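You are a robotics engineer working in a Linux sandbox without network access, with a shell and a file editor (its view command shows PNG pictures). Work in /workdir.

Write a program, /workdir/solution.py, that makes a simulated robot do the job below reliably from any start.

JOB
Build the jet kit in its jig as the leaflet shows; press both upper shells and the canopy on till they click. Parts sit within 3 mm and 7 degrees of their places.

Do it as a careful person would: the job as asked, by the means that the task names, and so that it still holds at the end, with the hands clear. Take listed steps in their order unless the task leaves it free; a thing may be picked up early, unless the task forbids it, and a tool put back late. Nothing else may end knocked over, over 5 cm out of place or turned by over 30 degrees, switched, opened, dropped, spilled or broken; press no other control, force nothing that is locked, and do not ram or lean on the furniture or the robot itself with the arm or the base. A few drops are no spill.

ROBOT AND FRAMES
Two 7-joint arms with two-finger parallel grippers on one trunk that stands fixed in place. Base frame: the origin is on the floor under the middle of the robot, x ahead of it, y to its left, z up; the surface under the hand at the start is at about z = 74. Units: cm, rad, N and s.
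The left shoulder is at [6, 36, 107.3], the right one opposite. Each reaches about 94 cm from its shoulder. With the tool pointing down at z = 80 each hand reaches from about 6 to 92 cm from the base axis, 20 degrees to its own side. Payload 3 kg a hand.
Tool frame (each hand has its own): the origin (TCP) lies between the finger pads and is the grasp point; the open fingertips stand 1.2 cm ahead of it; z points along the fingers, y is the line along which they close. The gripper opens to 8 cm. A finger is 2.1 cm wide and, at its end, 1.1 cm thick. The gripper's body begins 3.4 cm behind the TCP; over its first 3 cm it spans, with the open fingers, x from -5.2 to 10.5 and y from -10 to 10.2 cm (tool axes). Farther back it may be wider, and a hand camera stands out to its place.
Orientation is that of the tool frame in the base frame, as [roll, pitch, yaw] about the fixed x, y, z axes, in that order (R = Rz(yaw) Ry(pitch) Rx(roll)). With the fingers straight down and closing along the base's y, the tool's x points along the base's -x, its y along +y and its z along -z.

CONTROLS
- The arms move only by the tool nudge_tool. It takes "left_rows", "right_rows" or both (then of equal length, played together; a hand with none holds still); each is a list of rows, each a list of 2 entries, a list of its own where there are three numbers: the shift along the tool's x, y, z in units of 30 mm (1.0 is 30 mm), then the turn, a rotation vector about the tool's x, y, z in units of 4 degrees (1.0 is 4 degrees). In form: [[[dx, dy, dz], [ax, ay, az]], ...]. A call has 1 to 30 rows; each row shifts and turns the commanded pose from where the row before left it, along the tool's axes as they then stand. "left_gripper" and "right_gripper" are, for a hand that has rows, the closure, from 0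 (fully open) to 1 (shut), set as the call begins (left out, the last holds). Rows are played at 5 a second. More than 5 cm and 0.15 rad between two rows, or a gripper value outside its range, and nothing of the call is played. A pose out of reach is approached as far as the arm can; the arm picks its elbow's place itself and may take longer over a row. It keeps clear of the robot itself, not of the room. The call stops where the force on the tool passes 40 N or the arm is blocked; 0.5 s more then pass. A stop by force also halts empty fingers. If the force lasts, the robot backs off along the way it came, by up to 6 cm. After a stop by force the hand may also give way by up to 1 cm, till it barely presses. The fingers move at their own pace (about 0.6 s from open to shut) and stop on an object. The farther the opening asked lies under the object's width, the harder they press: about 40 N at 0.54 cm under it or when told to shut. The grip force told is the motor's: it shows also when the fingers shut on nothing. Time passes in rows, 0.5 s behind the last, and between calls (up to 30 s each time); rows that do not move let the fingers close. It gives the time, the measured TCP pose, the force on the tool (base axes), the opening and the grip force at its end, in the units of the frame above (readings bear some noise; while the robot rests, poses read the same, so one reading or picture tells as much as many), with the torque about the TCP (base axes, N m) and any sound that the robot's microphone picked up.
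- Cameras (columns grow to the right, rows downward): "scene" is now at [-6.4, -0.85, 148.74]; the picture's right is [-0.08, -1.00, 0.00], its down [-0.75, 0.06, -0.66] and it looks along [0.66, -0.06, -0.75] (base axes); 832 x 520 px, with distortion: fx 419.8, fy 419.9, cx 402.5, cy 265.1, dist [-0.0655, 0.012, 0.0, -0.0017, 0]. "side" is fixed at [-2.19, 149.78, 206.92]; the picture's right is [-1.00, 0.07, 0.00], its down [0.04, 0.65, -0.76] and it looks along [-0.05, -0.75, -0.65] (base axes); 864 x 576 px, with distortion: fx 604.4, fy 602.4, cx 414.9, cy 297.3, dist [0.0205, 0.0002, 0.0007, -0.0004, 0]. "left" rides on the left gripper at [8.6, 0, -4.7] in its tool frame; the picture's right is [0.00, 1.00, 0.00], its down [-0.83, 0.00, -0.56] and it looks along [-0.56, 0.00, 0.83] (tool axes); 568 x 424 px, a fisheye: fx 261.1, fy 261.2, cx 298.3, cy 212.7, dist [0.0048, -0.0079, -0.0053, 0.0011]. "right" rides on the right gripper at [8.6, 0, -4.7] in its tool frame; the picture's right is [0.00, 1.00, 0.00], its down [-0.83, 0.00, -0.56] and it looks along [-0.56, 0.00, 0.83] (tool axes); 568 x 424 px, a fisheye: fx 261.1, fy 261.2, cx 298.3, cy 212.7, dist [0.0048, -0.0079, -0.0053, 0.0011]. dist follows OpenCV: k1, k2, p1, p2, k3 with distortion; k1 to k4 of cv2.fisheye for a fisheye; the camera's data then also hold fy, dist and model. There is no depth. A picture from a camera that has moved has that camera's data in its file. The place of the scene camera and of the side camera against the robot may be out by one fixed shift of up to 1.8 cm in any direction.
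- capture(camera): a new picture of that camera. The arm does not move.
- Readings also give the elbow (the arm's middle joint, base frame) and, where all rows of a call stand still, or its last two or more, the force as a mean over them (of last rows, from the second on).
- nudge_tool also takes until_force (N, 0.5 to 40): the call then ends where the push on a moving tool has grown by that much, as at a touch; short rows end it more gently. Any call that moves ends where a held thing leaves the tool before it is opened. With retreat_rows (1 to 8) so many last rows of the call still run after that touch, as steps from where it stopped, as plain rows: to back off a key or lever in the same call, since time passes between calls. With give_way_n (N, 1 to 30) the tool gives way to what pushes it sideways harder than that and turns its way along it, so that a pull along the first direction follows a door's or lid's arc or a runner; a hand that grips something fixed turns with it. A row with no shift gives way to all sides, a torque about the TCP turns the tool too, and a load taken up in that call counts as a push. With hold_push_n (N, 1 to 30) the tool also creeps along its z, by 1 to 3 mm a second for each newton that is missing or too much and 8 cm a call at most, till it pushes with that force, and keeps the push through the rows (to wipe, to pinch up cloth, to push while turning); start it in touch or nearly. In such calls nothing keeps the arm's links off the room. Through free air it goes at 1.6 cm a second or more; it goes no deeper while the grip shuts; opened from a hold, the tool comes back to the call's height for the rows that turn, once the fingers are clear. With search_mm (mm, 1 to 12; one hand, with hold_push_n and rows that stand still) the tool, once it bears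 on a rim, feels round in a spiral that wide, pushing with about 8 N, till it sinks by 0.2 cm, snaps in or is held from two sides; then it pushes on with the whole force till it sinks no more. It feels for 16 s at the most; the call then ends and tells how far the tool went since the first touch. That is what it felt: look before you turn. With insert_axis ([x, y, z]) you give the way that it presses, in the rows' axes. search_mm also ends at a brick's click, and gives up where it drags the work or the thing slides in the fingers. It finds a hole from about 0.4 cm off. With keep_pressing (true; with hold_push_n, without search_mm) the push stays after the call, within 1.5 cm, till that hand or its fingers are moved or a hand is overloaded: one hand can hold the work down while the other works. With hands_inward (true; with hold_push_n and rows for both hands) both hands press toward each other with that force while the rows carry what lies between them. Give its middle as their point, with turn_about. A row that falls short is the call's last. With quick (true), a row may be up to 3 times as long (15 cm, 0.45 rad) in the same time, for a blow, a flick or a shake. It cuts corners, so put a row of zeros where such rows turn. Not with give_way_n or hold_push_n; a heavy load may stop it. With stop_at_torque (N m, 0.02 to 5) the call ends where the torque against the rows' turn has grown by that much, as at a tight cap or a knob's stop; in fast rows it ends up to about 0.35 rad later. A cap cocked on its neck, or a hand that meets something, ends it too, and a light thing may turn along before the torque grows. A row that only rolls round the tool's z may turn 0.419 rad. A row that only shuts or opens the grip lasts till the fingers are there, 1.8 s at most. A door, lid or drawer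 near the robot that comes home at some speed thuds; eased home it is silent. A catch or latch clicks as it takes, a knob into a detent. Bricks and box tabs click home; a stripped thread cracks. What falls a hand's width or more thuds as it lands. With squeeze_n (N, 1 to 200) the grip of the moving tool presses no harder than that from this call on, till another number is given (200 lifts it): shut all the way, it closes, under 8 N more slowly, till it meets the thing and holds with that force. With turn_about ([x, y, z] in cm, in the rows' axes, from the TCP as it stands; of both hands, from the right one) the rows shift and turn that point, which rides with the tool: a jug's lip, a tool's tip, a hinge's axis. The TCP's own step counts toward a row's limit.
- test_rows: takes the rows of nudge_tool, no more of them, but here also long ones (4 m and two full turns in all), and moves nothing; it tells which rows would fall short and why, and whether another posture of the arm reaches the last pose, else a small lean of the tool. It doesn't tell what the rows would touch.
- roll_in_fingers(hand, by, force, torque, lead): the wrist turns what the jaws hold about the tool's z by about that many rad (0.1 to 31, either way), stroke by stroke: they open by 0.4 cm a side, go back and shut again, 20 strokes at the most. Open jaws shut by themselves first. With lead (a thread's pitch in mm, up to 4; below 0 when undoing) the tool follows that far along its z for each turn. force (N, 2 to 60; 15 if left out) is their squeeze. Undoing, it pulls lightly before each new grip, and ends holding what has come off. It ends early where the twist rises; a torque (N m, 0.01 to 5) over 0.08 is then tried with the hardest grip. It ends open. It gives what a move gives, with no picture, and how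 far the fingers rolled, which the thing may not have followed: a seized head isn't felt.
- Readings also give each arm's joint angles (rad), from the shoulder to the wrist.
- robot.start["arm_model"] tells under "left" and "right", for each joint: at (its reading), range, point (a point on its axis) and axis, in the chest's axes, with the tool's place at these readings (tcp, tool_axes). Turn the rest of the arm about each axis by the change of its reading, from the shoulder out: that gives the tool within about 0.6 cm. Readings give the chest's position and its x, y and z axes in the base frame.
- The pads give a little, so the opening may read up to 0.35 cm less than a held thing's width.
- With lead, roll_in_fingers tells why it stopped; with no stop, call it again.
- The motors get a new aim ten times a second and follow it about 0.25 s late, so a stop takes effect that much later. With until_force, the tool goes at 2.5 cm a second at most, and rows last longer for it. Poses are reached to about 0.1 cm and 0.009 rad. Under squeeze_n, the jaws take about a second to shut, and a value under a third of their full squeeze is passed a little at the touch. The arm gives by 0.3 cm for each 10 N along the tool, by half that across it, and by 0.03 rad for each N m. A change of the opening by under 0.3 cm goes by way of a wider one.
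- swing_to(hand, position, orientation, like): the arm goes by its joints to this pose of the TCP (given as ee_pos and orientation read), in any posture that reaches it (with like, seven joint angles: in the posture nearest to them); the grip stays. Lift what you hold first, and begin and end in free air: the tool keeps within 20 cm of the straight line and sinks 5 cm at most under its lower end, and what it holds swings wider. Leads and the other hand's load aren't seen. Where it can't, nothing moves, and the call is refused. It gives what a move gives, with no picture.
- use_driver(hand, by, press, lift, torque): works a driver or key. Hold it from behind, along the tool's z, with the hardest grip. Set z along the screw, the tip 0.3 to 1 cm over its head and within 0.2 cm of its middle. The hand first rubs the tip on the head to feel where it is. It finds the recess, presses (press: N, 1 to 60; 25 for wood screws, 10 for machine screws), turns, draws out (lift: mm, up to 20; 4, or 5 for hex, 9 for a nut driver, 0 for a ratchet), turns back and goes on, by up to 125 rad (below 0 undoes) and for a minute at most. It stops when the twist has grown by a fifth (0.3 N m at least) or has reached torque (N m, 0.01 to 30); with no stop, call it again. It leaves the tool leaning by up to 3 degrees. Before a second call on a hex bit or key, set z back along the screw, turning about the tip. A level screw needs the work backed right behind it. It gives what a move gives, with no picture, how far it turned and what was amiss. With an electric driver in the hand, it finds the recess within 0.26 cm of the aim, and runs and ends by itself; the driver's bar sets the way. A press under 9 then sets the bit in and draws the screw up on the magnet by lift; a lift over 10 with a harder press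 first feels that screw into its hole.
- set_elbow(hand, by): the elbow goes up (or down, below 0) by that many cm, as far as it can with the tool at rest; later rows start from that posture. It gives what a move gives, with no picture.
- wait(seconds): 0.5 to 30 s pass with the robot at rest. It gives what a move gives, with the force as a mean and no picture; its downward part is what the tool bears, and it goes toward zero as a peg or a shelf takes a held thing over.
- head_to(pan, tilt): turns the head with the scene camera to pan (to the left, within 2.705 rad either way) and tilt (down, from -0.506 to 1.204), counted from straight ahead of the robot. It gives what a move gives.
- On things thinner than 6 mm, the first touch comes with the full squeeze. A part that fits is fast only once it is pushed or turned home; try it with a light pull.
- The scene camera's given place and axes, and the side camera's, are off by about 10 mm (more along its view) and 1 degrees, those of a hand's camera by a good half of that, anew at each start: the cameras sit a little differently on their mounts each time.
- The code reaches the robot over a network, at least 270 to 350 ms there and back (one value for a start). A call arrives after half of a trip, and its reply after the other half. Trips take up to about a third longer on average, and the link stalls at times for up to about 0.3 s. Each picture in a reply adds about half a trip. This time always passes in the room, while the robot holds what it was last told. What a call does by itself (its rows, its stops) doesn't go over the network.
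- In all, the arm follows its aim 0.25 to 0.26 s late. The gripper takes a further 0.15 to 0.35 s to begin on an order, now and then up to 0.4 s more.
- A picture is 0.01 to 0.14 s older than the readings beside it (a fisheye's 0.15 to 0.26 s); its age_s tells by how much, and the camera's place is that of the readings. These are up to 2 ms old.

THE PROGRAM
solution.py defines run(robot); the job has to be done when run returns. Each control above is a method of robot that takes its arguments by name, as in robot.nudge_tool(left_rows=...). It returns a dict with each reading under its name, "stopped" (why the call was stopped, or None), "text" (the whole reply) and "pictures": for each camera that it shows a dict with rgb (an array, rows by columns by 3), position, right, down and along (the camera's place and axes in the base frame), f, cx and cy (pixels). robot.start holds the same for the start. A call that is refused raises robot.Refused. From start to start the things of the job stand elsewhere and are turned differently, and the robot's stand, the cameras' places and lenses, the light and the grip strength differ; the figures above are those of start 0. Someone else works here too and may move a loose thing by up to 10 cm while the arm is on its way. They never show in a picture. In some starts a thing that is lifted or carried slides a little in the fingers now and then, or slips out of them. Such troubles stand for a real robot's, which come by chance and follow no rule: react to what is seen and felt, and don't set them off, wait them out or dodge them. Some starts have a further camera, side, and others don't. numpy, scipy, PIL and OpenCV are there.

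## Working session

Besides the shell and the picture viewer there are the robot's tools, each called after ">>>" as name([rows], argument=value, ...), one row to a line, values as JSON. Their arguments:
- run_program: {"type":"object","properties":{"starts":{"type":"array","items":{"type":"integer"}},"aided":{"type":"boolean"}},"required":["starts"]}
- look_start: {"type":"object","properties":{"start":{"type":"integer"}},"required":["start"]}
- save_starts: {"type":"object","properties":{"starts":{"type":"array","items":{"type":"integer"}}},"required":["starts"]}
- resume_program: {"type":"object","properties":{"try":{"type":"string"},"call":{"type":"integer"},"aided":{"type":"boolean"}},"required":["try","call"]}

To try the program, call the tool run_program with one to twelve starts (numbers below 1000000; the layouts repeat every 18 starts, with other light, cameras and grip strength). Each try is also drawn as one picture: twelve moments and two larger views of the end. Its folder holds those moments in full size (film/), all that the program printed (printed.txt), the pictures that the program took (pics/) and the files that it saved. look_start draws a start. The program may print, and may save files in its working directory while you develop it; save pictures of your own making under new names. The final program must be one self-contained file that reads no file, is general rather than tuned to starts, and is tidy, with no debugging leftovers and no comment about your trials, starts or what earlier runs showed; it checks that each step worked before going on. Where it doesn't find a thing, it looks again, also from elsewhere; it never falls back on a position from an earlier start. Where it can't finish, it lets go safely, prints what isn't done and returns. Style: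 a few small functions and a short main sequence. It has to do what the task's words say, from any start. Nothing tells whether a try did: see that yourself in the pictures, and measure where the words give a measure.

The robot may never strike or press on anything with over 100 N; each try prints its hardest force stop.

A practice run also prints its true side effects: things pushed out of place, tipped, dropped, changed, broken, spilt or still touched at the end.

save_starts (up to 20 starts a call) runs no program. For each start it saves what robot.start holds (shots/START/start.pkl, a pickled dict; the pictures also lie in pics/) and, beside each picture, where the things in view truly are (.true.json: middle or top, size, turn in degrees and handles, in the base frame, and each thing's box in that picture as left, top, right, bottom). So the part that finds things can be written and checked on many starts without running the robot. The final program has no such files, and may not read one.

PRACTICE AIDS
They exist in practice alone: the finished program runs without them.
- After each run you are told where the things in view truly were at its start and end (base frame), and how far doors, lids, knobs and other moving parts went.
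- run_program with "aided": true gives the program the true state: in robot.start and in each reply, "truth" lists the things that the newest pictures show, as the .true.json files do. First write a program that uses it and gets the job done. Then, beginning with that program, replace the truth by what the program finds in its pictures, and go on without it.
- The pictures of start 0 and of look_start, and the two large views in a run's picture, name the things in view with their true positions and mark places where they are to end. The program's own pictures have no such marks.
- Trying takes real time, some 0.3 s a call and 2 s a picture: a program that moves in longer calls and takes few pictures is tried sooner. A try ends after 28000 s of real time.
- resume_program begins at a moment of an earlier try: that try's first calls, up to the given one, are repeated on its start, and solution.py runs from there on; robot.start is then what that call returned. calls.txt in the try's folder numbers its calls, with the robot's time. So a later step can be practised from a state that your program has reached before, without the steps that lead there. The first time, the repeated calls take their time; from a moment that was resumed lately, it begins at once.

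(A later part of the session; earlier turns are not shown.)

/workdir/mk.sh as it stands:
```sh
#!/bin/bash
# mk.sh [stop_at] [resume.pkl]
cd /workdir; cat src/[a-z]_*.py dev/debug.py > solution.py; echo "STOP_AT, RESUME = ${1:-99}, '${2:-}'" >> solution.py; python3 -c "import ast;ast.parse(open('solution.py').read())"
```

```bash
cd /workdir; ./mk.sh; tail -3 solution.py; cat dev/debug.py; cp -r src /tmp/src_040; df -h /workdir | tail -1; du -sh runs
```

```text
    try: _run(robot)
    finally: note('end', f"rss{__import__('resource').getrusage(0).ru_maxrss//1024} pics{DBG['pics']} cpu{time.process_time():.0f} real{time.time()-DBG['t']:.0f}")
STOP_AT, RESUME = 99, ''


# ---- development only
import pickle, time, os
np.set_printoptions(precision=2, suppress=True, linewidth=200)
DBG = dict(calls=0, pics=0, truth=None, bench=None, t=0)
def fmt(x):
    if isinstance(x, Match): return f"q{x.quality:.2f}"
    if isinstance(x, Plan):
        a, g = x.stations()[:2]; f = lambda T: f"{np.degrees(np.arccos(-T[2,2])):.0f}"
        return f"{x.arm.side} w{x.grip.width:.1f} tcp{x.grip.tool[:3,3]} lean{f(a)}/{f(g)} c{x.cost:.1f} from{moved(inv(DBG['bench'].mat),x.start[:3,3]).round(1)}"
    if isinstance(x, np.ndarray) and x.shape == (6,): return "[" + " ".join(f"{v:.2f}" for v in x[:3]) + "|" + " ".join(f"{v:.1f}" for v in np.degrees(x[3:])) + "]"
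    if isinstance(x, np.ndarray) and x.shape == (3,): return "(" + " ".join(f"{v:.1f}" for v in x) + ")"
    if isinstance(x, float): return f"{x:.2f}"
    return str(x)
_print = print
def note(*a):
    with open('notes.txt', 'a') as f: _print(f"{DBG['calls']}", *map(fmt, a), file=f)
def print(*a): note('!!', *a); _print(*a, flush=True)
SKIP = ()
class Spy:
    def __init__(s, r): s.r = r; s.start = r.start; s.Refused = r.Refused
    def __getattr__(s, n):
        f = getattr(s.r, n)
        def g(**k):
            r = f(**k); DBG['calls'] += 1
            if n == 'capture': DBG['pics'] += 1
            if r.get('truth'): DBG['truth'] = r['truth']
            t = r['text']
            if n != 'capture':
                sd = [s for s in ('left', 'right') if s + '_rows' in k or k.get('hand') == s] or ['left']; s_ = sd[0]
                with open('replies.txt', 'a') as o: _print(DBG['calls'], r.get('time_s'), n[:5], s_[0], len(k.get(s_ + '_rows', [])), {a: (round(b, 2) if isinstance(b, float) else b) for a, b in k.items() if isinstance(b, (int, float))}, r.get(s_ + '_ee_pos'), r.get(s_ + '_mean force') or r.get(s_ + '_force'), r.get(s_ + '_moment'), r.get(s_ + '_finger_gap'), '|', ' '.join(l for l in t.splitlines() if not l.startswith(('left_', 'right_', 'left joints allow', 'right joints allow', 'stops so far', 'chest', 'head pan', 'time_s', 'truth')))[:260], file=o)
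            if 'heard' in t: note('HEARD', [l for l in t.splitlines() if 'heard' in l])
            if 'out of reach' in t: note('SHORT', [l for l in t.splitlines() if 'out of reach' in l][0][-110:])
            if r.get('stopped') and 'until_force' not in k: note('STOP', n, r['stopped'], t.split('time_s')[0][:300])
            return r
        return g
def freeze(b):
    arms = [{k: v for k, v in vars(a).items() if k not in ('robot', 'load', 'plan', 'imprint')} for a in b.arms]
    th = lambda t: (t.kind, t.where, LEAFLET.index(t.step) if t.step else None)
    return dict(arms=arms, mat=b.mat, table=b.table, things=[th(t) for t in [b.fixtures, b.hull, *b.parts]], calls=DBG['calls'], sounds=list(b.sounds), extra=dict(pulled=b.pulled))
def thaw(robot, d):
    b = _Bench.__new__(_Bench); b.robot = robot; b.arms = []; b.doubt = None; b.shoved = []; b.sounds = list(d.get('sounds', []))
    for a in d['arms']:
        o = Arm.__new__(Arm); o.__dict__.update(dict(mishaps=[]) | a, robot=robot, sounds=b.sounds, load=None, plan=None, imprint=None); b.arms.append(o)
    b.mat, b.table = d['mat'], d['table']; vars(b).update(d.get('extra', dict(pulled=False)))
    b.fixtures, b.hull, *b.parts = [Thing(k, w, None if i is None else LEAFLET[i]) for k, w, i in d['things']]
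    DBG['calls'] = d['calls']
    for a in b.arms: a.play([STILL] * 2); a.aim = a.tool
    return b
_fit, _survey, _run, _Bench, _sits, _picture = fit, survey, run, Bench, inspect, Arm.picture
TRUE = {'nose ballast': 'ballast', 'cockpit tub': 'tub', 'ejection seat': 'seat', 'air intake': 'intake', 'spar carrier': 'spar', 'jet engine': 'engine',
        'exhaust nozzle': 'nozzle', 'tail fin': 'fin', 'starboard kit wing': 'starboard wing', 'port kit wing': 'port wing'}
def true_offset(thing, where=None):
    where = thing.where if where is None else where
    c = moved(where, (thing.shape.corners.min(0) + thing.shape.corners.max(0)) / 2)
    T = [t for t in DBG['truth'] or [] if TRUE.get(t['name'], t['name']) == thing.kind]
    if not T: return ''
    t = min(T, key=lambda t: norm(np.array(t['centre']) - c))
    dy = (t['yaw'] - np.degrees(np.arctan2(where[1, 0], where[0, 0])) + 180) % 360 - 180
    return f"TRUE{where[:3,:3].T @ (np.array(t['centre']) - c)} dyaw{dy:.0f} tilt{t['tilt']}/{np.degrees(np.arccos(min(1, where[2,2]))):.0f}"
def picture(arm):
    p = _picture(arm); b = DBG['bench']
    pickle.dump(dict(pic={k: v for k, v in vars(p).items() if k not in ('arm',)}, side=arm.side, state=freeze(b), held=arm.held, truth=DBG['truth'], load=arm.load and b.parts.index(arm.load)), open(f"p{DBG['calls']:04d}.pkl", 'wb'))
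    if arm.load and DBG['truth']: note('  inhand', true_offset(arm.load, p.tool @ arm.held))
    return p
Arm.picture = picture
def inspect(b, thing, step, **k):
    ok = _sits(b, thing, step, **k); note('=>', 'OK' if ok else 'NOT', step.kind, true_offset(thing, b.place(step)), f"cpu{time.process_time():.0f} real{time.time()-DBG['t']:.0f}"); return ok
_locate = locate
def locate(b, thing):
    _locate(b, thing); note('  located', true_offset(thing))
def fit(b, step):
    i = LEAFLET.index(step)
    if any(t.step is step for t in b.parts): return
    if i >= STOP_AT: raise Trouble('dev stop')
    if i in SKIP: return
    pickle.dump(freeze(b), open(f's{i:02d}.pkl', 'wb')); note('---', i, step.kind); _fit(b, step)
def survey(b):
    if RESUME: return True
    _survey(b); note('mat', b.mat[:3, 3].round(2).tolist(), difference(b.mat, b.hull.where), 'missing', [t.kind for t in b.parts if t.where is None]); return True
_recover = recover
def recover(b):
    import traceback, sys
    if not isinstance(sys.exception(), Trouble): note('EXC', traceback.format_exc()[-900:])
    _recover(b)
def run(robot):
    global Bench
    DBG['t'] = time.time(); robot = Spy(robot)
    b = DBG['bench'] = thaw(robot, pickle.load(open(RESUME, 'rb'))) if RESUME else _Bench(robot)
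    Bench = lambda r: b
    try: _run(robot)
    finally: note('end', f"rss{__import__('resource').getrusage(0).ru_maxrss//1024} pics{DBG['pics']} cpu{time.process_time():.0f} real{time.time()-DBG['t']:.0f}")
/dev/vda        252G   17G   65G  21% /
16G	runs
```

>>> run_program(starts=[141,142,143,144,145,146,147,148])

```text
start 141: the program ran to its end; ended at 1809 s after 852 calls; force stops 0; side effects: none; picture: runs/040_start141/film.png
truly, at the start (base frame, cm): nose ballast middle [50.7, 20.2, 75.7], turned 155.0 degrees; cockpit tub middle [39.1, 15.9, 76.0], turned -61.0 degrees; ejection seat middle [32.1, -21.8, 75.5], turned 102.0 degrees; ejection seat middle [45.7, 26.7, 76.5], turned 118.0 degrees; air intake middle [63.6, 20.5, 76.1], turned 101.0 degrees; jet engine middle [39.5, -6.2, 76.0], turned 180.0 degrees; exhaust nozzle middle [38.0, -24.1, 76.1], turned 18.0 degrees; port kit wing middle [57.8, -26.0, 76.7], turned -90.0 degrees; tail fin middle [37.5, -37.0, 77.9], turned -90.0 degrees; air intake middle [60.0, 44.4, 74.7], turned -40.0 degrees; jet engine middle [39.5, -16.0, 76.0], turned 180.0 degrees; exhaust nozzle middle [38.0, -29.9, 76.1], turned 18.0 degrees; starboard kit wing middle [56.7, -36.0, 76.7], turned -90.0 degrees; tail fin middle [42.3, -37.0, 77.9], turned -90.0 degrees; spar carrier middle [57.7, 27.0, 76.2], turned -90.0 degrees; tailplane middle [47.8, 41.3, 75.9], turned 24.0 degrees
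truly, at the end (base frame, cm): nose ballast middle [50.5, 13.5, 78.3], turned -90.0 degrees; cockpit tub middle [50.5, 8.9, 78.6], turned -90.0 degrees; ejection seat middle [50.5, 7.4, 79.5], turned -89.0 degrees; ejection seat middle [50.5, 10.2, 79.5], turned -90.0 degrees; air intake middle [53.5, 7.3, 78.7], turned -90.0 degrees; jet engine middle [52.2, -6.0, 78.6], turned 180.0 degrees; exhaust nozzle middle [38.0, -24.1, 76.1], turned 176.0 degrees; port kit wing middle [57.8, -26.0, 76.7], turned -90.0 degrees; tail fin middle [37.5, -37.0, 77.9], turned -90.0 degrees; air intake middle [47.4, 7.3, 78.7], turned -90.0 degrees; jet engine middle [48.7, -6.1, 78.6], turned 179.0 degrees; exhaust nozzle middle [38.0, -29.9, 76.1], turned 176.0 degrees; starboard kit wing middle [56.7, -36.0, 76.7], turned -90.0 degrees; tail fin middle [39.3, -38.2, 75.4], turned -56.0 degrees; spar carrier middle [50.5, -0.4, 78.8], turned -90.0 degrees; tailplane middle [50.4, -13.2, 78.5], turned -90.0 degrees
Trying again, as the fingers met something on their way round the rear shell.
Trying again, as the left hand did not get through.
Stopped, as the fin is nowhere to be seen. Not fitted: fin, fin, canopy, nozzle, nozzle, nose cone, starboard wing, port wing.

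start 142: the program ran to its end; ended at 2262 s after 1084 calls; force stops 0; side effects: none; picture: runs/040_start142/film.png
truly, at the start (base frame, cm): nose ballast middle [74.0, 17.2, 75.7], turned -47.0 degrees; cockpit tub middle [47.5, -7.4, 75.7], turned 78.0 degrees; ejection seat middle [62.6, -22.2, 76.5], turned 142.0 degrees; ejection seat middle [45.6, -16.9, 75.5], turned 1.0 degrees; air intake middle [52.6, 36.3, 76.1], turned -11.0 degrees; jet engine middle [54.5, -1.2, 76.0], turned -180.0 degrees; exhaust nozzle middle [53.0, -19.1, 76.1], turned 18.0 degrees; port kit wing middle [72.8, -21.0, 76.7], turned -90.0 degrees; tail fin middle [52.5, -31.9, 77.9], turned -90.0 degrees; air intake middle [77.7, 31.5, 76.1], turned 70.0 degrees; jet engine middle [54.5, -11.0, 76.0], turned -180.0 degrees; exhaust nozzle middle [53.0, -24.9, 76.1], turned 18.0 degrees; starboard kit wing middle [71.7, -31.0, 76.7], turned -90.0 degrees; tail fin middle [57.3, -31.9, 77.9], turned -90.0 degrees; spar carrier middle [66.6, 33.1, 76.2], turned 92.0 degrees; tailplane middle [75.2, 48.1, 75.7], turned 59.0 degrees
truly, at the end (base frame, cm): nose ballast middle [65.6, 18.7, 78.3], turned -90.0 degrees; cockpit tub middle [65.6, 14.1, 78.6], turned -90.0 degrees; ejection seat middle [65.6, 15.4, 79.5], turned -90.0 degrees; ejection seat middle [65.6, 12.6, 79.5], turned -90.0 degrees; air intake middle [62.5, 12.5, 78.7], turned -90.0 degrees; jet engine middle [67.3, -0.9, 78.6], turned 3.0 degrees; exhaust nozzle middle [67.3, -10.2, 78.7], turned 0.0 degrees; port kit wing middle [55.6, 3.7, 78.4], turned -90.0 degrees; tail fin middle [62.8, -6.1, 83.3], turned -90.0 degrees; air intake middle [68.7, 12.5, 78.7], turned -90.0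 degrees; jet engine middle [64.0, -0.9, 78.6], turned 180.0 degrees; exhaust nozzle middle [63.9, -10.2, 78.7], turned 0.0 degrees; starboard kit wing middle [75.7, 3.6, 78.4], turned -90.0 degrees; tail fin middle [67.9, -6.1, 83.3], turned -90.0 degrees; spar carrier middle [65.5, 4.7, 78.8], turned 90.0 degrees; tailplane middle [65.6, -8.0, 78.5], turned -90.0 degrees
Trying again, as the left hand did not get through.
Trying again, as the fin does not go in.
The jet is built.

start 143: the program ran to its end; ended at 2255 s after 1071 calls; force stops 0; side effects: none; picture: runs/040_start143/film.png
truly, at the start (base frame, cm): nose ballast middle [60.5, 39.2, 74.7], turned 132.0 degrees; cockpit tub middle [61.4, -3.0, 76.0], turned -62.0 degrees; ejection seat middle [92.1, 17.0, 76.5], turned 133.0 degrees; ejection seat middle [55.5, -15.4, 75.5], turned -51.0 degrees; air intake middle [67.8, 21.1, 76.1], turned 133.0 degrees; jet engine middle [64.5, -11.2, 76.0], turned -180.0 degrees; exhaust nozzle middle [63.0, -29.1, 76.1], turned 18.0 degrees; port kit wing middle [82.8, -31.0, 76.7], turned -90.0 degrees; tail fin middle [62.5, -41.9, 77.9], turned -90.0 degrees; air intake middle [88.3, 5.3, 76.1], turned 30.0 degrees; jet engine middle [64.5, -21.0, 76.0], turned -180.0 degrees; exhaust nozzle middle [63.0, -34.9, 76.1], turned 18.0 degrees; starboard kit wing middle [81.7, -41.0, 76.7], turned -90.0 degrees; tail fin middle [67.3, -41.9, 77.9], turned -90.0 degrees; spar carrier middle [75.3, 22.9, 76.2], turned -2.0 degrees; tailplane middle [82.2, 41.7, 75.0], turned -34.0 degrees
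truly, at the end (base frame, cm): nose ballast middle [75.3, 8.7, 78.3], turned 90.0 degrees; cockpit tub middle [75.3, 4.1, 78.6], turned -90.0 degrees; ejection seat middle [75.3, 5.4, 79.5], turned -90.0 degrees; ejection seat middle [75.3, 2.6, 79.5], turned -90.0 degrees; air intake middle [72.3, 2.5, 78.7], turned -90.0 degrees; jet engine middle [77.1, -10.8, 78.6], turned 180.0 degrees; exhaust nozzle middle [77.0, -20.2, 78.7], turned 180.0 degrees; port kit wing middle [65.3, -6.3, 78.4], turned -90.0 degrees; tail fin middle [73.0, -16.1, 83.3], turned -90.0 degrees; air intake middle [78.4, 2.5, 78.7], turned -90.0 degrees; jet engine middle [73.7, -10.9, 78.6], turned 180.0 degrees; exhaust nozzle middle [73.6, -20.2, 78.7], turned 180.0 degrees; starboard kit wing middle [85.4, -6.5, 78.4], turned -91.0 degrees; tail fin middle [78.1, -16.1, 83.3], turned -90.0 degrees; spar carrier middle [75.3, -5.2, 78.8], turned 89.0 degrees; tailplane middle [75.3, -18.0, 78.5], turned -90.0 degrees
Trying again, as the nozzle does not sit in the fingers as it should.
The jet is built.

start 144: the program ran to its end; ended at 2132 s after 1044 calls; force stops 0; side effects: none; picture: runs/040_start144/film.png
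truly, at the start (base frame, cm): nose ballast middle [56.5, 39.0, 74.7], turned -143.0 degrees; cockpit tub middle [46.5, -14.4, 75.0], turned 83.0 degrees; ejection seat middle [47.3, 2.2, 75.5], turned -3.0 degrees; ejection seat middle [47.2, -8.3, 75.5], turned -111.0 degrees; air intake middle [64.4, 16.6, 76.1], turned -160.0 degrees; jet engine middle [54.5, -11.2, 76.0], turned 180.0 degrees; exhaust nozzle middle [53.0, -29.1, 76.1], turned 18.0 degrees; port kit wing middle [72.8, -31.0, 76.7], turned -90.0 degrees; tail fin middle [52.5, -42.0, 77.9], turned -90.0 degrees; air intake middle [57.7, 7.1, 76.1], turned -148.0 degrees; jet engine middle [54.5, -21.0, 76.0], turned 180.0 degrees; exhaust nozzle middle [53.0, -34.9, 76.1], turned 18.0 degrees; starboard kit wing middle [71.7, -41.0, 76.7], turned -90.0 degrees; tail fin middle [57.3, -42.0, 77.9], turned -90.0 degrees; spar carrier middle [72.7, 22.0, 76.2], turned -90.0 degrees; tailplane middle [71.9, 35.8, 75.9], turned -151.0 degrees
truly, at the end (base frame, cm): nose ballast middle [65.7, 8.7, 78.3], turned 90.0 degrees; cockpit tub middle [65.7, 4.1, 78.6], turned -90.0 degrees; ejection seat middle [65.8, 5.3, 79.5], turned -89.0 degrees; ejection seat middle [65.7, 2.6, 79.5], turned -90.0 degrees; air intake middle [62.7, 2.4, 78.7], turned -90.0 degrees; jet engine middle [67.6, -10.9, 78.6], turned 136.0 degrees; exhaust nozzle middle [67.5, -20.2, 78.7], turned 2.0 degrees; port kit wing middle [55.7, -6.4, 78.4], turned -90.0 degrees; tail fin middle [63.3, -16.2, 83.3], turned -89.0 degrees; air intake middle [68.8, 2.4, 78.7], turned -90.0 degrees; jet engine middle [64.1, -10.9, 78.6], turned 6.0 degrees; exhaust nozzle middle [64.1, -20.2, 78.7], turned 0.0 degrees; starboard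 kit wing middle [75.8, -6.4, 78.4], turned -90.0 degrees; tail fin middle [68.5, -16.1, 83.3], turned -89.0 degrees; spar carrier middle [65.8, -5.3, 78.8], turned -90.0 degrees; tailplane middle [65.8, -18.0, 78.5], turned -90.0 degrees
Trying again, as the fingers met something on their way round the tub.
Trying again, as the rear shell did not come up.
The jet is built.

start 145: the program ran to its end; ended at 2116 s after 1007 calls; force stops 0; side effects: none; picture: runs/040_start145/film.png
truly, at the start (base frame, cm): nose ballast middle [67.8, -6.4, 75.7], turned 107.0 degrees; cockpit tub middle [73.5, 38.5, 76.0], turned -64.0 degrees; ejection seat middle [73.6, 33.2, 76.5], turned 176.0 degrees; ejection seat middle [80.2, -13.4, 76.5], turned -169.0 degrees; air intake middle [64.5, 34.7, 76.1], turned -15.0 degrees; jet engine middle [64.5, -1.2, 76.0], turned -180.0 degrees; exhaust nozzle middle [63.0, -19.1, 76.1], turned 18.0 degrees; port kit wing middle [82.8, -21.0, 76.7], turned -90.0 degrees; tail fin middle [62.5, -31.9, 77.9], turned -90.0 degrees; air intake middle [64.9, 14.8, 76.1], turned 73.0 degrees; jet engine middle [64.5, -11.0, 76.0], turned -180.0 degrees; exhaust nozzle middle [63.0, -24.9, 76.1], turned 18.0 degrees; starboard kit wing middle [81.7, -31.0, 76.7], turned -90.0 degrees; tail fin middle [67.3, -31.9, 77.9], turned -90.0 degrees; spar carrier middle [89.9, 32.0, 76.2], turned -70.0 degrees; tailplane middle [88.0, 48.1, 75.3], turned -145.0 degrees
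truly, at the end (base frame, cm): nose ballast middle [75.3, 18.6, 78.3], turned 89.0 degrees; cockpit tub middle [75.2, 14.0, 78.6], turned -91.0 degrees; ejection seat middle [75.3, 15.3, 79.5], turned -91.0 degrees; ejection seat middle [75.2, 12.5, 79.5], turned -91.0 degrees; air intake middle [72.1, 12.4, 78.7], turned -91.0 degrees; jet engine middle [76.9, -1.0, 78.6], turned 136.0 degrees; exhaust nozzle middle [76.7, -10.3, 78.7], turned 0.0 degrees; port kit wing middle [65.2, 3.8, 78.4], turned -91.0 degrees; tail fin middle [72.7, -6.1, 83.3], turned -91.0 degrees; air intake middle [78.3, 12.3, 78.7], turned -91.0 degrees; jet engine middle [73.5, -0.9, 78.6], turned 179.0 degrees; exhaust nozzle middle [73.3, -10.2, 78.7], turned 0.0 degrees; starboard kit wing middle [85.2, 3.3, 78.4], turned -92.0 degrees; tail fin middle [77.9, -6.2, 83.3], turned -91.0 degrees; spar carrier middle [75.2, 4.7, 78.8], turned -91.0 degrees; tailplane middle [75.0, -8.1, 78.5], turned -90.0 degrees
The jet is built.

start 146: the program ran to its end; ended at 2229 s after 1045 calls; force stops 0; side effects: none; picture: runs/040_start146/film.png
truly, at the start (base frame, cm): nose ballast middle [76.5, 4.6, 75.7], turned 39.0 degrees; cockpit tub middle [42.1, 6.5, 75.0], turned 90.0 degrees; ejection seat middle [53.6, -23.9, 76.5], turned -44.0 degrees; ejection seat middle [75.4, -2.1, 76.5], turned -4.0 degrees; air intake middle [49.3, 35.4, 75.1], turned -16.0 degrees; jet engine middle [49.5, -16.2, 76.0], turned -180.0 degrees; exhaust nozzle middle [48.0, -34.1, 76.1], turned 18.0 degrees; port kit wing middle [67.8, -36.0, 76.7], turned -90.0 degrees; tail fin middle [47.5, -46.9, 77.9], turned -90.0 degrees; air intake middle [63.1, 20.0, 76.1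], turned 62.0 degrees; jet engine middle [49.5, -26.0, 76.0], turned -180.0 degrees; exhaust nozzle middle [48.0, -39.9, 76.1], turned 18.0 degrees; starboard kit wing middle [66.7, -46.0, 76.7], turned -90.0 degrees; tail fin middle [52.3, -46.9, 77.9], turned -90.0 degrees; spar carrier middle [72.0, 17.6, 76.2], turned -26.0 degrees; tailplane middle [70.0, 34.2, 75.0], turned -82.0 degrees
truly, at the end (base frame, cm): nose ballast middle [60.5, 3.7, 78.3], turned 90.0 degrees; cockpit tub middle [60.5, -0.9, 78.6], turned -90.0 degrees; ejection seat middle [60.6, -2.5, 79.5], turned -90.0 degrees; ejection seat middle [60.5, 0.4, 79.5], turned -90.0 degrees; air intake middle [57.4, -2.6, 78.7], turned -90.0 degrees; exhaust nozzle middle [62.3, -25.3, 78.7], turned 1.0 degrees; port kit wing middle [50.6, -11.3, 78.4], turned -90.0 degrees; tail fin middle [58.0, -21.1, 83.3], turned -90.0 degrees; air intake middle [63.6, -2.6, 78.7], turned -90.0 degrees; jet engine middle [58.8, -15.9, 78.6], turned 2.0 degrees; exhaust nozzle middle [58.9, -25.2, 78.7], turned 0.0 degrees; starboard kit wing middle [70.6, -11.5, 78.4], turned -91.0 degrees; tail fin middle [63.4, -21.1, 83.3], turned -90.0 degrees; spar carrier middle [60.6, -10.3, 78.8], turned -90.0 degrees; tailplane middle [60.6, -23.0, 78.5], turned -90.0 degrees; nose cone middle [60.5, 8.2, 78.2], turned 62.0 degrees
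Trying again, as the fingers did not close on the ballast.
The jet is built.

start 147: the program ran to its end; ended at 2268 s after 1039 calls; force stops 0; side effects: none; picture: runs/040_start147/film.png
truly, at the start (base frame, cm): nose ballast middle [38.8, 12.8, 75.7], turned 0.0 degrees; cockpit tub middle [34.0, 7.0, 76.0], turned -1.0 degrees; ejection seat middle [64.2, 6.9, 76.5], turned 120.0 degrees; ejection seat middle [33.6, -28.6, 76.5], turned -10.0 degrees; air intake middle [58.1, 46.4, 75.1], turned 155.0 degrees; jet engine middle [39.5, -6.2, 76.0], turned -180.0 degrees; exhaust nozzle middle [38.0, -24.1, 76.1], turned 18.0 degrees; port kit wing middle [57.8, -26.0, 76.7], turned -90.0 degrees; tail fin middle [37.5, -36.9, 77.9], turned -90.0 degrees; air intake middle [31.1, 14.4, 74.7], turned 65.0 degrees; jet engine middle [39.5, -16.0, 76.0], turned -180.0 degrees; exhaust nozzle middle [38.0, -29.9, 76.1], turned 18.0 degrees; starboard kit wing middle [56.7, -36.0, 76.7], turned -90.0 degrees; tail fin middle [42.3, -36.9, 77.9], turned -90.0 degrees; spar carrier middle [55.6, 27.6, 76.2], turned 112.0 degrees; tailplane middle [56.7, 37.1, 75.9], turned -90.0 degrees
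truly, at the end (base frame, cm): nose ballast middle [50.5, 13.7, 78.3], turned 90.0 degrees; cockpit tub middle [50.6, 9.1, 78.6], turned -90.0 degrees; ejection seat middle [50.6, 10.4, 79.5], turned -90.0 degrees; ejection seat middle [50.6, 7.6, 79.5], turned -90.0 degrees; air intake middle [47.5, 7.4, 78.7], turned -90.0 degrees; jet engine middle [52.3, -5.9, 78.6], turned 176.0 degrees; exhaust nozzle middle [52.3, -15.2, 78.7], turned 180.0 degrees; port kit wing middle [40.5, -1.4, 78.4], turned -90.0 degrees; tail fin middle [48.2, -11.2, 83.3], turned -90.0 degrees; air intake middle [53.6, 7.4, 78.7], turned -90.0 degrees; jet engine middle [48.9, -5.9, 78.6], turned 0.0 degrees; exhaust nozzle middle [48.9, -15.2, 78.7], turned 179.0 degrees; starboard kit wing middle [60.6, -1.5, 78.4], turned -90.0 degrees; tail fin middle [53.2, -11.2, 83.3], turned -89.0 degrees; spar carrier middle [50.6, -0.3, 78.8], turned 90.0 degrees; tailplane middle [50.6, -13.1, 78.5], turned -90.0 degrees
The jet is built.

start 148: the program ran to its end; ended at 1952 s after 954 calls; force stops 0; side effects: none; picture: runs/040_start148/film.png
truly, at the start (base frame, cm): nose ballast middle [40.7, 21.3, 75.7], turned -57.0 degrees; cockpit tub middle [38.8, 11.5, 76.0], turned -29.0 degrees; ejection seat middle [43.2, 39.6, 76.5], turned 37.0 degrees; ejection seat middle [54.7, 42.1, 76.5], turned 144.0 degrees; air intake middle [46.9, 20.9, 76.1], turned -33.0 degrees; jet engine middle [44.5, 3.8, 76.0], turned -180.0 degrees; exhaust nozzle middle [43.0, -14.1, 76.1], turned 18.0 degrees; port kit wing middle [62.8, -16.0, 76.7], turned -90.0 degrees; tail fin middle [42.5, -26.9, 77.9], turned -90.0 degrees; air intake middle [48.3, 36.2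, 76.1], turned 33.0 degrees; jet engine middle [44.5, -6.0, 76.0], turned -180.0 degrees; exhaust nozzle middle [43.0, -19.9, 76.1], turned 18.0 degrees; starboard kit wing middle [61.7, -26.0, 76.7], turned -90.0 degrees; tail fin middle [47.3, -26.9, 77.9], turned -90.0 degrees; spar carrier middle [74.1, 36.0, 75.7], turned -75.0 degrees; tailplane middle [60.7, 58.0, 74.9], turned 133.0 degrees
truly, at the end (base frame, cm): nose ballast middle [55.6, 23.7, 78.3], turned -90.0 degrees; cockpit tub middle [55.6, 19.1, 78.6], turned -90.0 degrees; ejection seat middle [55.6, 17.6, 79.5], turned -90.0 degrees; ejection seat middle [55.6, 20.4, 79.5], turned -90.0 degrees; air intake middle [58.7, 17.5, 78.7], turned -90.0 degrees; jet engine middle [57.4, 4.1, 78.6], turned 180.0 degrees; exhaust nozzle middle [57.4, -5.2, 78.7], turned 1.0 degrees; port kit wing middle [45.6, 8.5, 78.4], turned -89.0 degrees; tail fin middle [53.4, -1.2, 83.3], turned -89.0 degrees; air intake middle [52.5, 17.4, 78.7], turned -90.0 degrees; jet engine middle [54.1, 4.1, 78.6], turned 2.0 degrees; exhaust nozzle middle [54.0, -5.2, 78.7], turned 0.0 degrees; starboard kit wing middle [65.7, 8.7, 78.4], turned -90.0 degrees; tail fin middle [58.3, -1.1, 83.3], turned -89.0 degrees; spar carrier middle [55.7, 9.7, 78.8], turned -90.0 degrees; tailplane middle [55.7, -3.0, 78.5], turned -90.0 degrees
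Trying again, as the ballast did not come up.
The jet is built.
```

```bash
cd /workdir; grep -E "FAIL|EXC|!!|STOP|NOT|end " runs/040_start*/notes.txt | cut -c1-220; ./lg 040_start141 600 900 | tail -80 | cut -c1-200
```

```text
runs/040_start141/notes.txt:352 !! Trying again, as the fingers met something on their way round the rear shell.
runs/040_start141/notes.txt:664 STOP nudge_tool stopped in row 7 (left hand): the held thing left the tool; the commanded pose is now the measured one 
runs/040_start141/notes.txt:664 !! Trying again, as the left hand did not get through.
runs/040_start141/notes.txt:850 !! Stopped, as the fin is nowhere to be seen. Not fitted: fin, fin, canopy, nozzle, nozzle, nose cone, starboard wing, port wing.
runs/040_start141/notes.txt:852 end rss464 pics269 cpu300 real1755
runs/040_start142/notes.txt:198 STOP nudge_tool stopped in row 9 (left hand): the held thing left the tool; the commanded pose is now the measured one 
runs/040_start142/notes.txt:198 !! Trying again, as the left hand did not get through.
runs/040_start142/notes.txt:666 !! Trying again, as the fin does not go in.
runs/040_start142/notes.txt:1082 !! The jet is built.
runs/040_start142/notes.txt:1084 end rss444 pics235 cpu295 real2233
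runs/040_start143/notes.txt:772 !! Trying again, as the nozzle does not sit in the fingers as it should.
runs/040_start143/notes.txt:1057 !! The jet is built.
runs/040_start143/notes.txt:1071 end rss442 pics241 cpu312 real2154
runs/040_start144/notes.txt:57 !! Trying again, as the fingers met something on their way round the tub.
runs/040_start144/notes.txt:396 !! Trying again, as the rear shell did not come up.
runs/040_start144/notes.txt:1042 !! The jet is built.
runs/040_start144/notes.txt:1044 end rss442 pics232 cpu295 real2038
runs/040_start145/notes.txt:992 !! The jet is built.
runs/040_start145/notes.txt:1007 end rss443 pics230 cpu277 real2100
runs/040_start146/notes.txt:100 !! Trying again, as the fingers did not close on the ballast.
runs/040_start146/notes.txt:1043 !! The jet is built.
runs/040_start146/notes.txt:1045 end rss443 pics266 cpu490 real2356
runs/040_start147/notes.txt:1037 !! The jet is built.
runs/040_start147/notes.txt:1039 end rss443 pics253 cpu426 real2249
runs/040_start148/notes.txt:102 !! Trying again, as the ballast did not come up.
runs/040_start148/notes.txt:103 STOP nudge_tool stopped in row 1 (right hand): the held thing left the tool; the commanded pose is now the measured one 
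runs/040_start148/notes.txt:952 !! The jet is built.
runs/040_start148/notes.txt:954 end rss444 pics220 cpu272 real1900
603 plan left w2.3 tcp[ 5.8  -0.    4.15] lean0/0 c0.7 from[-16.8  11.9   0. ]
614 gap rear shell -0.18 (-0.1 0.4 -0.5) [0.00 0.01 0.01|0.0 -0.0 -0.2]
615 held rear shell 1.00 0.46 0.77 [0.03 0.01 0.05|-0.0 0.2 -0.3]
618 track rear shell 184 q0.60 q0.59 [-0.01 -0.01 0.00|-0.0 0.2 0.1]
624 touch rear shell [-0.07 -0.10 1.51|0.0 0.1 0.3] (-0.1 0.6 -1.2)
625 settle [-0.08 -0.08 1.19|-0.2 -0.4 0.3] (-0.4 1.3 3.4)
626 touch rear shell [-0.09 -0.09 1.21|-0.2 -0.3 0.3] (0.6 -0.7 0.9)
627 rub [-0.09 -0.08 1.18|-0.4 -0.2 0.2] (-2.3 3.5 5.5)
628 touch rear shell [-0.09 -0.07 1.21|-0.2 -0.3 0.3] (-0.4 0.5 1.9)
629 settle [-0.09 -0.04 1.19|-0.2 -0.3 0.2] (-1.1 2.1 5.4)
630 touch rear shell [-0.11 -0.16 0.83|-0.2 -0.3 0.2] (-0.2 0.4 0.4)
631 rub [-0.14 0.18 0.85|-0.1 -0.1 0.2] (-0.5 2.5 1.2)
632 touch rear shell [-0.14 0.15 0.85|-0.1 -0.2 0.3] (-0.3 1.8 1.2)
633 settle [-0.13 0.11 0.86|-0.2 -0.2 0.2] (-0.5 0.6 3.8)
634 touch rear shell [-0.12 0.11 0.76|-0.2 -0.3 0.3] (0.9 -0.4 -0.6)
635 rub [-0.03 -0.02 0.23|-0.1 -0.3 0.3] (1.1 -0.1 0.1)
636 HEARD ['heard: snap']
636 touch rear shell [-0.02 -0.04 0.01|-0.1 -0.3 0.4] (2.2 0.1 -0.4)
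644 sits rear shell q0.40 q0.39 [-0.04 -0.10 0.05|0.2 0.0 0.6]
644 => OK rear shell  cpu216 real1338
644 --- 12 fin
652 plan left w0.4 tcp[0.87 0.   3.99] lean12/12 c1.0 from[41.3 -8.2  0. ]
661 gap fin -0.18 (-0.5 -0.1 -0.1) [0.01 -0.01 -0.02|-0.1 0.1 -0.1]
662 held fin 1.00 0.44 0.65 [0.05 -0.05 0.02|-0.1 -0.2 0.7]
664 STOP nudge_tool stopped in row 7 (left hand): the held thing left the tool; the commanded pose is now the measured one 
664 !! Trying again, as the left hand did not get through.
676 review starboard wing q0.80 0.10
676 review port wing q0.83 0.06
676 review fin q0.00 0.52
690 wide fin 0 q0.01
690 wide fin 6 q0.05
730 wide fin 0 q0.02
770 wide fin 0 q0.02
770 review fin q0.40 0.14
770 review nozzle q0.43 0.11
770 review nozzle q0.46 0.11
810 wide fin 0 q0.01
850 wide fin 0 q0.02
850 !! Stopped, as the fin is nowhere to be seen. Not fitted: fin, fin, canopy, nozzle, nozzle, nose cone, starboard wing, po
852 end rss464 pics269 cpu300 real1755
```

View /workdir/runs/040_start141/film.png

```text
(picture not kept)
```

```bash
cd /workdir; cat dev/v.py; cat dev/lab.py; ls runs/040_start141/p06[6-9]*.pkl runs/040_start141/p07[0-3]*.pkl | wc -l; python3 dev/v.py 040_start141 660 690 12
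```

```text
exec(open('/workdir/dev/lab.py').read())
r,a,z=sys.argv[1],int(sys.argv[2]),int(sys.argv[3])
fs=[f for f in sorted(glob.glob(f'/workdir/runs/{r}*/p[0-9]*.pkl')) if a<=int(f[-8:-4])<=z]
fs=[fs[i] for i in np.unique(np.linspace(0,len(fs)-1,int(sys.argv[4]) if len(sys.argv)>4 else 6).astype(int))]
ims=[]
for f in fs:
    im=np.ascontiguousarray(bright(pickle.load(open(f,'rb'))['pic']['rgb'][:330,60:540],.8)); cv2.putText(im,f[-8:-4],(5,20),0,.7,(255,255,0),2); ims.append(im)
while len(ims)%3: ims.append(0*ims[0])
show('a',np.vstack([np.hstack(ims[i:i+3]) for i in range(0,len(ims),3)]))
import sys,glob,pickle,time,json,os
sys.path.insert(0,'/workdir/dev')
for _f in sorted(glob.glob('/workdir/src/[a-y]_*.py')): exec(compile(open(_f).read(),_f,'exec'))
def note(*a): pass
from geo import show,grid,ruler,bright
np.set_printoptions(precision=2,suppress=True,linewidth=170)
def obj(cls,d):
    o=cls.__new__(cls); o.__dict__.update(d); return o
def load(run):
    d=pickle.load(open(glob.glob(f'/workdir/runs/{run}*/log.pkl')[0],'rb')); d['arms']=A={a['side']:obj(Arm,a) for a in d['arms']}
    d['pics']=[obj(Picture,dict(p,arm=A[p['arm']])) for p in d['pics']]; d['scene']=obj(Picture,d['scene']); return d
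def mosaic(pics,mat,x0,x1,y0,y1,res,z=0,pw=12):
    xs,ys=np.arange(x0,x1,1/res),np.arange(y0,y1,1/res); acc=0;W=1e-30
    for p in pics:
        v,s=p.plan_view(mat,xs,ys,z); e=moved(inv(mat),p.eye); w=s*(1+((xs[:,None]-e[0])**2+(ys-e[1])**2)/e[2]**2)**-pw
        acc=acc+v*w[...,None]; W=W+w
    return np.ascontiguousarray((acc/W[...,None]).astype(np.uint8).transpose(1,0,2)[::-1])
NAME={'nose ballast':'ballast','cockpit tub':'tub','ejection seat':'seat','air intake':'intake','spar carrier':'spar','tailplane':'tailplane'}
def crop(p,c,w,res,T=None,shape=None,others=None,gamma=.75):
    c=np.array(c,float); d=unit(c-p.eye); ex=unit(np.cross(p.camera[:3,1],d)); ey=np.cross(d,ex); F=pose(c,np.c_[ey,ex,-d]); g=(np.arange(int(w*res))+.5)/res-w/2
    im=np.ascontiguousarray(bright(cv2.remap(p.rgb,p.project(moved(F,lattice(g,g,[0])[:,:,0])),None,cv2.INTER_CUBIC),gamma))
    if T is not None:
        X=moved(T,shape.visible_edges(T,p,NOTHING if others is None else others)[0])-p.eye; Y=X*(norm(c-p.eye)/(X@d))[:,None]
        for u,v in zip((Y@ex+w/2)*res-.5,(Y@ey+w/2)*res-.5):
            if 0<=u<len(im)-1 and 0<=v<len(im)-1: im[int(v):int(v)+2,int(u):int(u)+2]=(255,0,255)
    return im
def rpy(T): return Rotation.from_matrix(T[:3,:3]).as_euler('xyz',degrees=True)
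def true_pose(t):
    s=SHAPES[NAME[t['name']]]; R=turn(z=t['yaw']); return pose(np.array(t['centre'])-R@((s.corners.min(0)+s.corners.max(0))/2),R)
def groups(d):
    G={}
    for p in d['pics']:
        if p.tag!='s': G.setdefault(id(p.tag),(p.tag,[]))[1].append(p)
    return list(G.values())
RUNS=(18,19,21,22,24,25,27,28,31,35)
def old(p):
    C=p.camera; return dict(rgb=p.rgb,position=C[:3,3],right=C[:3,0],down=C[:3,1],along=C[:3,2],f=p.focal[0],fy=p.focal[1],cx=p.centre[0],cy=p.centre[1],dist=p.dist,model='fisheye',gap=p.gap)
def multifit(build,par,inst,dof=(0,1,5),its=2,step=.15):
    """inst: [(T,pics)]; joint fit of the dimensions over all instances"""
    import mesh as M
    names=list(par); par=dict(par); inst=[[T,[old(p) for p in P]] for T,P in inst]; dof=list(dof); k=len(dof)
    for R in (4,3,2,2)[-its-1:]:
        me=M.Mesh(build(**par),step); dP=[me.pts(np.vstack([v for v,f in build(**{**par,n:par[n]+.01})]))-me.P for n in names]; rows=[]
        for j,(T,L) in enumerate(inst):
            for p in L:
                i,sil=me.visible(moved(inv(T),p['position'])); X=moved(T,me.P[i]); ok=M.free(p,M.proj(p,X)); i=i[ok];X=X[ok]
                if len(i)<3: continue
                uv,n,g,d,G,sc=M.profiles(p,X,me.T[i]@T[:3,:3].T,R); gl=g@T[:3,:3]; J=np.zeros((len(i),len(names)+k*len(inst)))
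                J[:,:len(names)]=np.stack([(gl*q[i]).sum(1)*100 for q in dP],1); J[:,len(names)+k*j:][:,:k]=np.c_[gl,np.cross(me.P[i],gl)][:,dof]
                rows.append((J,*M.peaks(G,d),np.minimum(sc*me.len[i]/3,1)))
        J,D,S,w=map(np.concatenate,zip(*rows)); x,H,sup=M.solve(J,D,S,w,np.eye(J.shape[1])*100,np.geomspace(R*.45,.6,8))
        for n,v in zip(names,x): par[n]+=v
        for j,it in enumerate(inst): e=np.zeros(6); e[dof]=x[len(names)+k*j:][:k]; it[0]=it[0]@twist(e)
    sd=np.sqrt(np.diag(inv(H+np.eye(len(H))))); print(len(inst),'sup %.2f'%sup,', '.join(f'{n}={par[n]:.2f}'+('?' if s>.015 else '') for n,s in zip(names,sd)))
    return par,[T for T,_ in inst]
LAID=[('engine',(11.17,-11,1.0)),('engine',(20.97,-11,1.0)),('nozzle',(27.84,-12.47,1.1)),('nozzle',(33.64,-12.47,1.1)),('fin',(41.28,-8.15,0)),('fin',(41.28,-12.95,0)),('starboard wing',(39.83,.5,1.74)),('port wing',(29.83,13,1.74)),('nose cone',(-15.5,-13.03,1.72)),('hull',(0,0,0))]
def exact(d):
    m=d['mat']; return pose((round((m[0,3]-.5)/5)*5+.5,round(m[1,3]/5)*5,75),turn(z=-90))
def nearby(P,c,r=19): return [p for p in P if norm((p.eye-c)[:2])<r and p.shows(p.project(np.array([c])))[0]]
def hull_pose(d):
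    P=[p for p in d['pics'] if p.tag=='s']; return exact(d)
def laid_cloud(): return np.vstack([moved(pose(a),SHAPES[k].cloud) for k,a in LAID]+[SHAPES['fixtures'].cloud])
def best_views(P,c,n=4):
    Q=[p for p in P if p.shows(p.project(np.array([c])))[0]]; return sorted(Q,key=lambda p:norm(p.eye-c))[:n]
class Fake:
    def __init__(s,n): s.start=pickle.load(open(f'/workdir/shots/{n%18}/start.pkl','rb'))
OFFS={0:(0,0),1:(10,10),2:(-5,-5),3:(-15,5),4:(-10,15),5:(-5,5),6:(0,10),7:(-10,0),8:(0,10),9:(10,0),10:(-20,10),11:(0,0),12:(-10,5),13:(-20,15),14:(10,10),15:(-15,5),16:(0,10),17:(10,0)}
def fake_bench(n,found):
    b=Bench(Fake(n)); dx,dy=OFFS[n%18]; b.mat=b.table=pose((65.5+dx,dy,75),turn(z=-90)); b.fixtures.where=b.hull.where=b.mat
    found=list(found)+[(k,b.mat@pose(a)) for k,A in CRADLES.items() for a in A if k!='hull' and k not in [f[0] for f in found]]
    for k,w in found: next(t for t in b.parts if t.kind==k and t.where is None).where=w
    return b
def describe(b,p):
    a,g=p.stations()[:2]; f=lambda T:f'{np.degrees(np.arccos(-T[2,2])):.0f}'; cl=None
    return f"{p.arm.side[0]} w{p.grip.width:.1f} c{p.grip.cost:.1f} lean{f(a)}/{f(g)}"
def loadp(f):
    d=pickle.load(open(f,'rb')); s=d['state']; b=Bench.__new__(Bench); b.pulled=False; b.shoved=[]; b.arms=[obj(Arm,dict(dict(mishaps=[]),**a,load=None)) for a in s['arms']]; b.mat,b.table=s['mat'],s['table']
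    b.fixtures,b.hull,*b.parts=[Thing(k,w,None if i is None else LEAFLET[i]) for k,w,i in s['things']]
    for k,v in s.get('extra',{}).items(): setattr(b,k,v)
    a=next(a for a in b.arms if a.side==d['side']); a.load=None if d['load'] is None else b.parts[d['load']]
    p=obj(Picture,dict(d['pic'],arm=a)); p.bench=b; p.truth=d.get('truth'); p.n=int(f[-8:-4]); return p
def pics(run,a=0,z=99999): return [loadp(f) for f in sorted(glob.glob(f'/workdir/runs/{run}*/p[0-9]*.pkl')) if a<=int(f[-8:-4])<=z]
def loads(run,i):
    s=pickle.load(open(glob.glob(f'/workdir/runs/{run}*/s{i:02d}.pkl')[0],'rb')); b=Bench.__new__(Bench); b.pulled=False; b.shoved=[]; b.arms=[obj(Arm,dict(dict(mishaps=[]),**a,load=None)) for a in s['arms']]; b.mat,b.table=s['mat'],s['table']
    b.fixtures,b.hull,*b.parts=[Thing(k,w,None if i is None else LEAFLET[i]) for k,w,i in s['things']]
    for k,v in s.get('extra',{}).items(): setattr(b,k,v)
    return b
33
```

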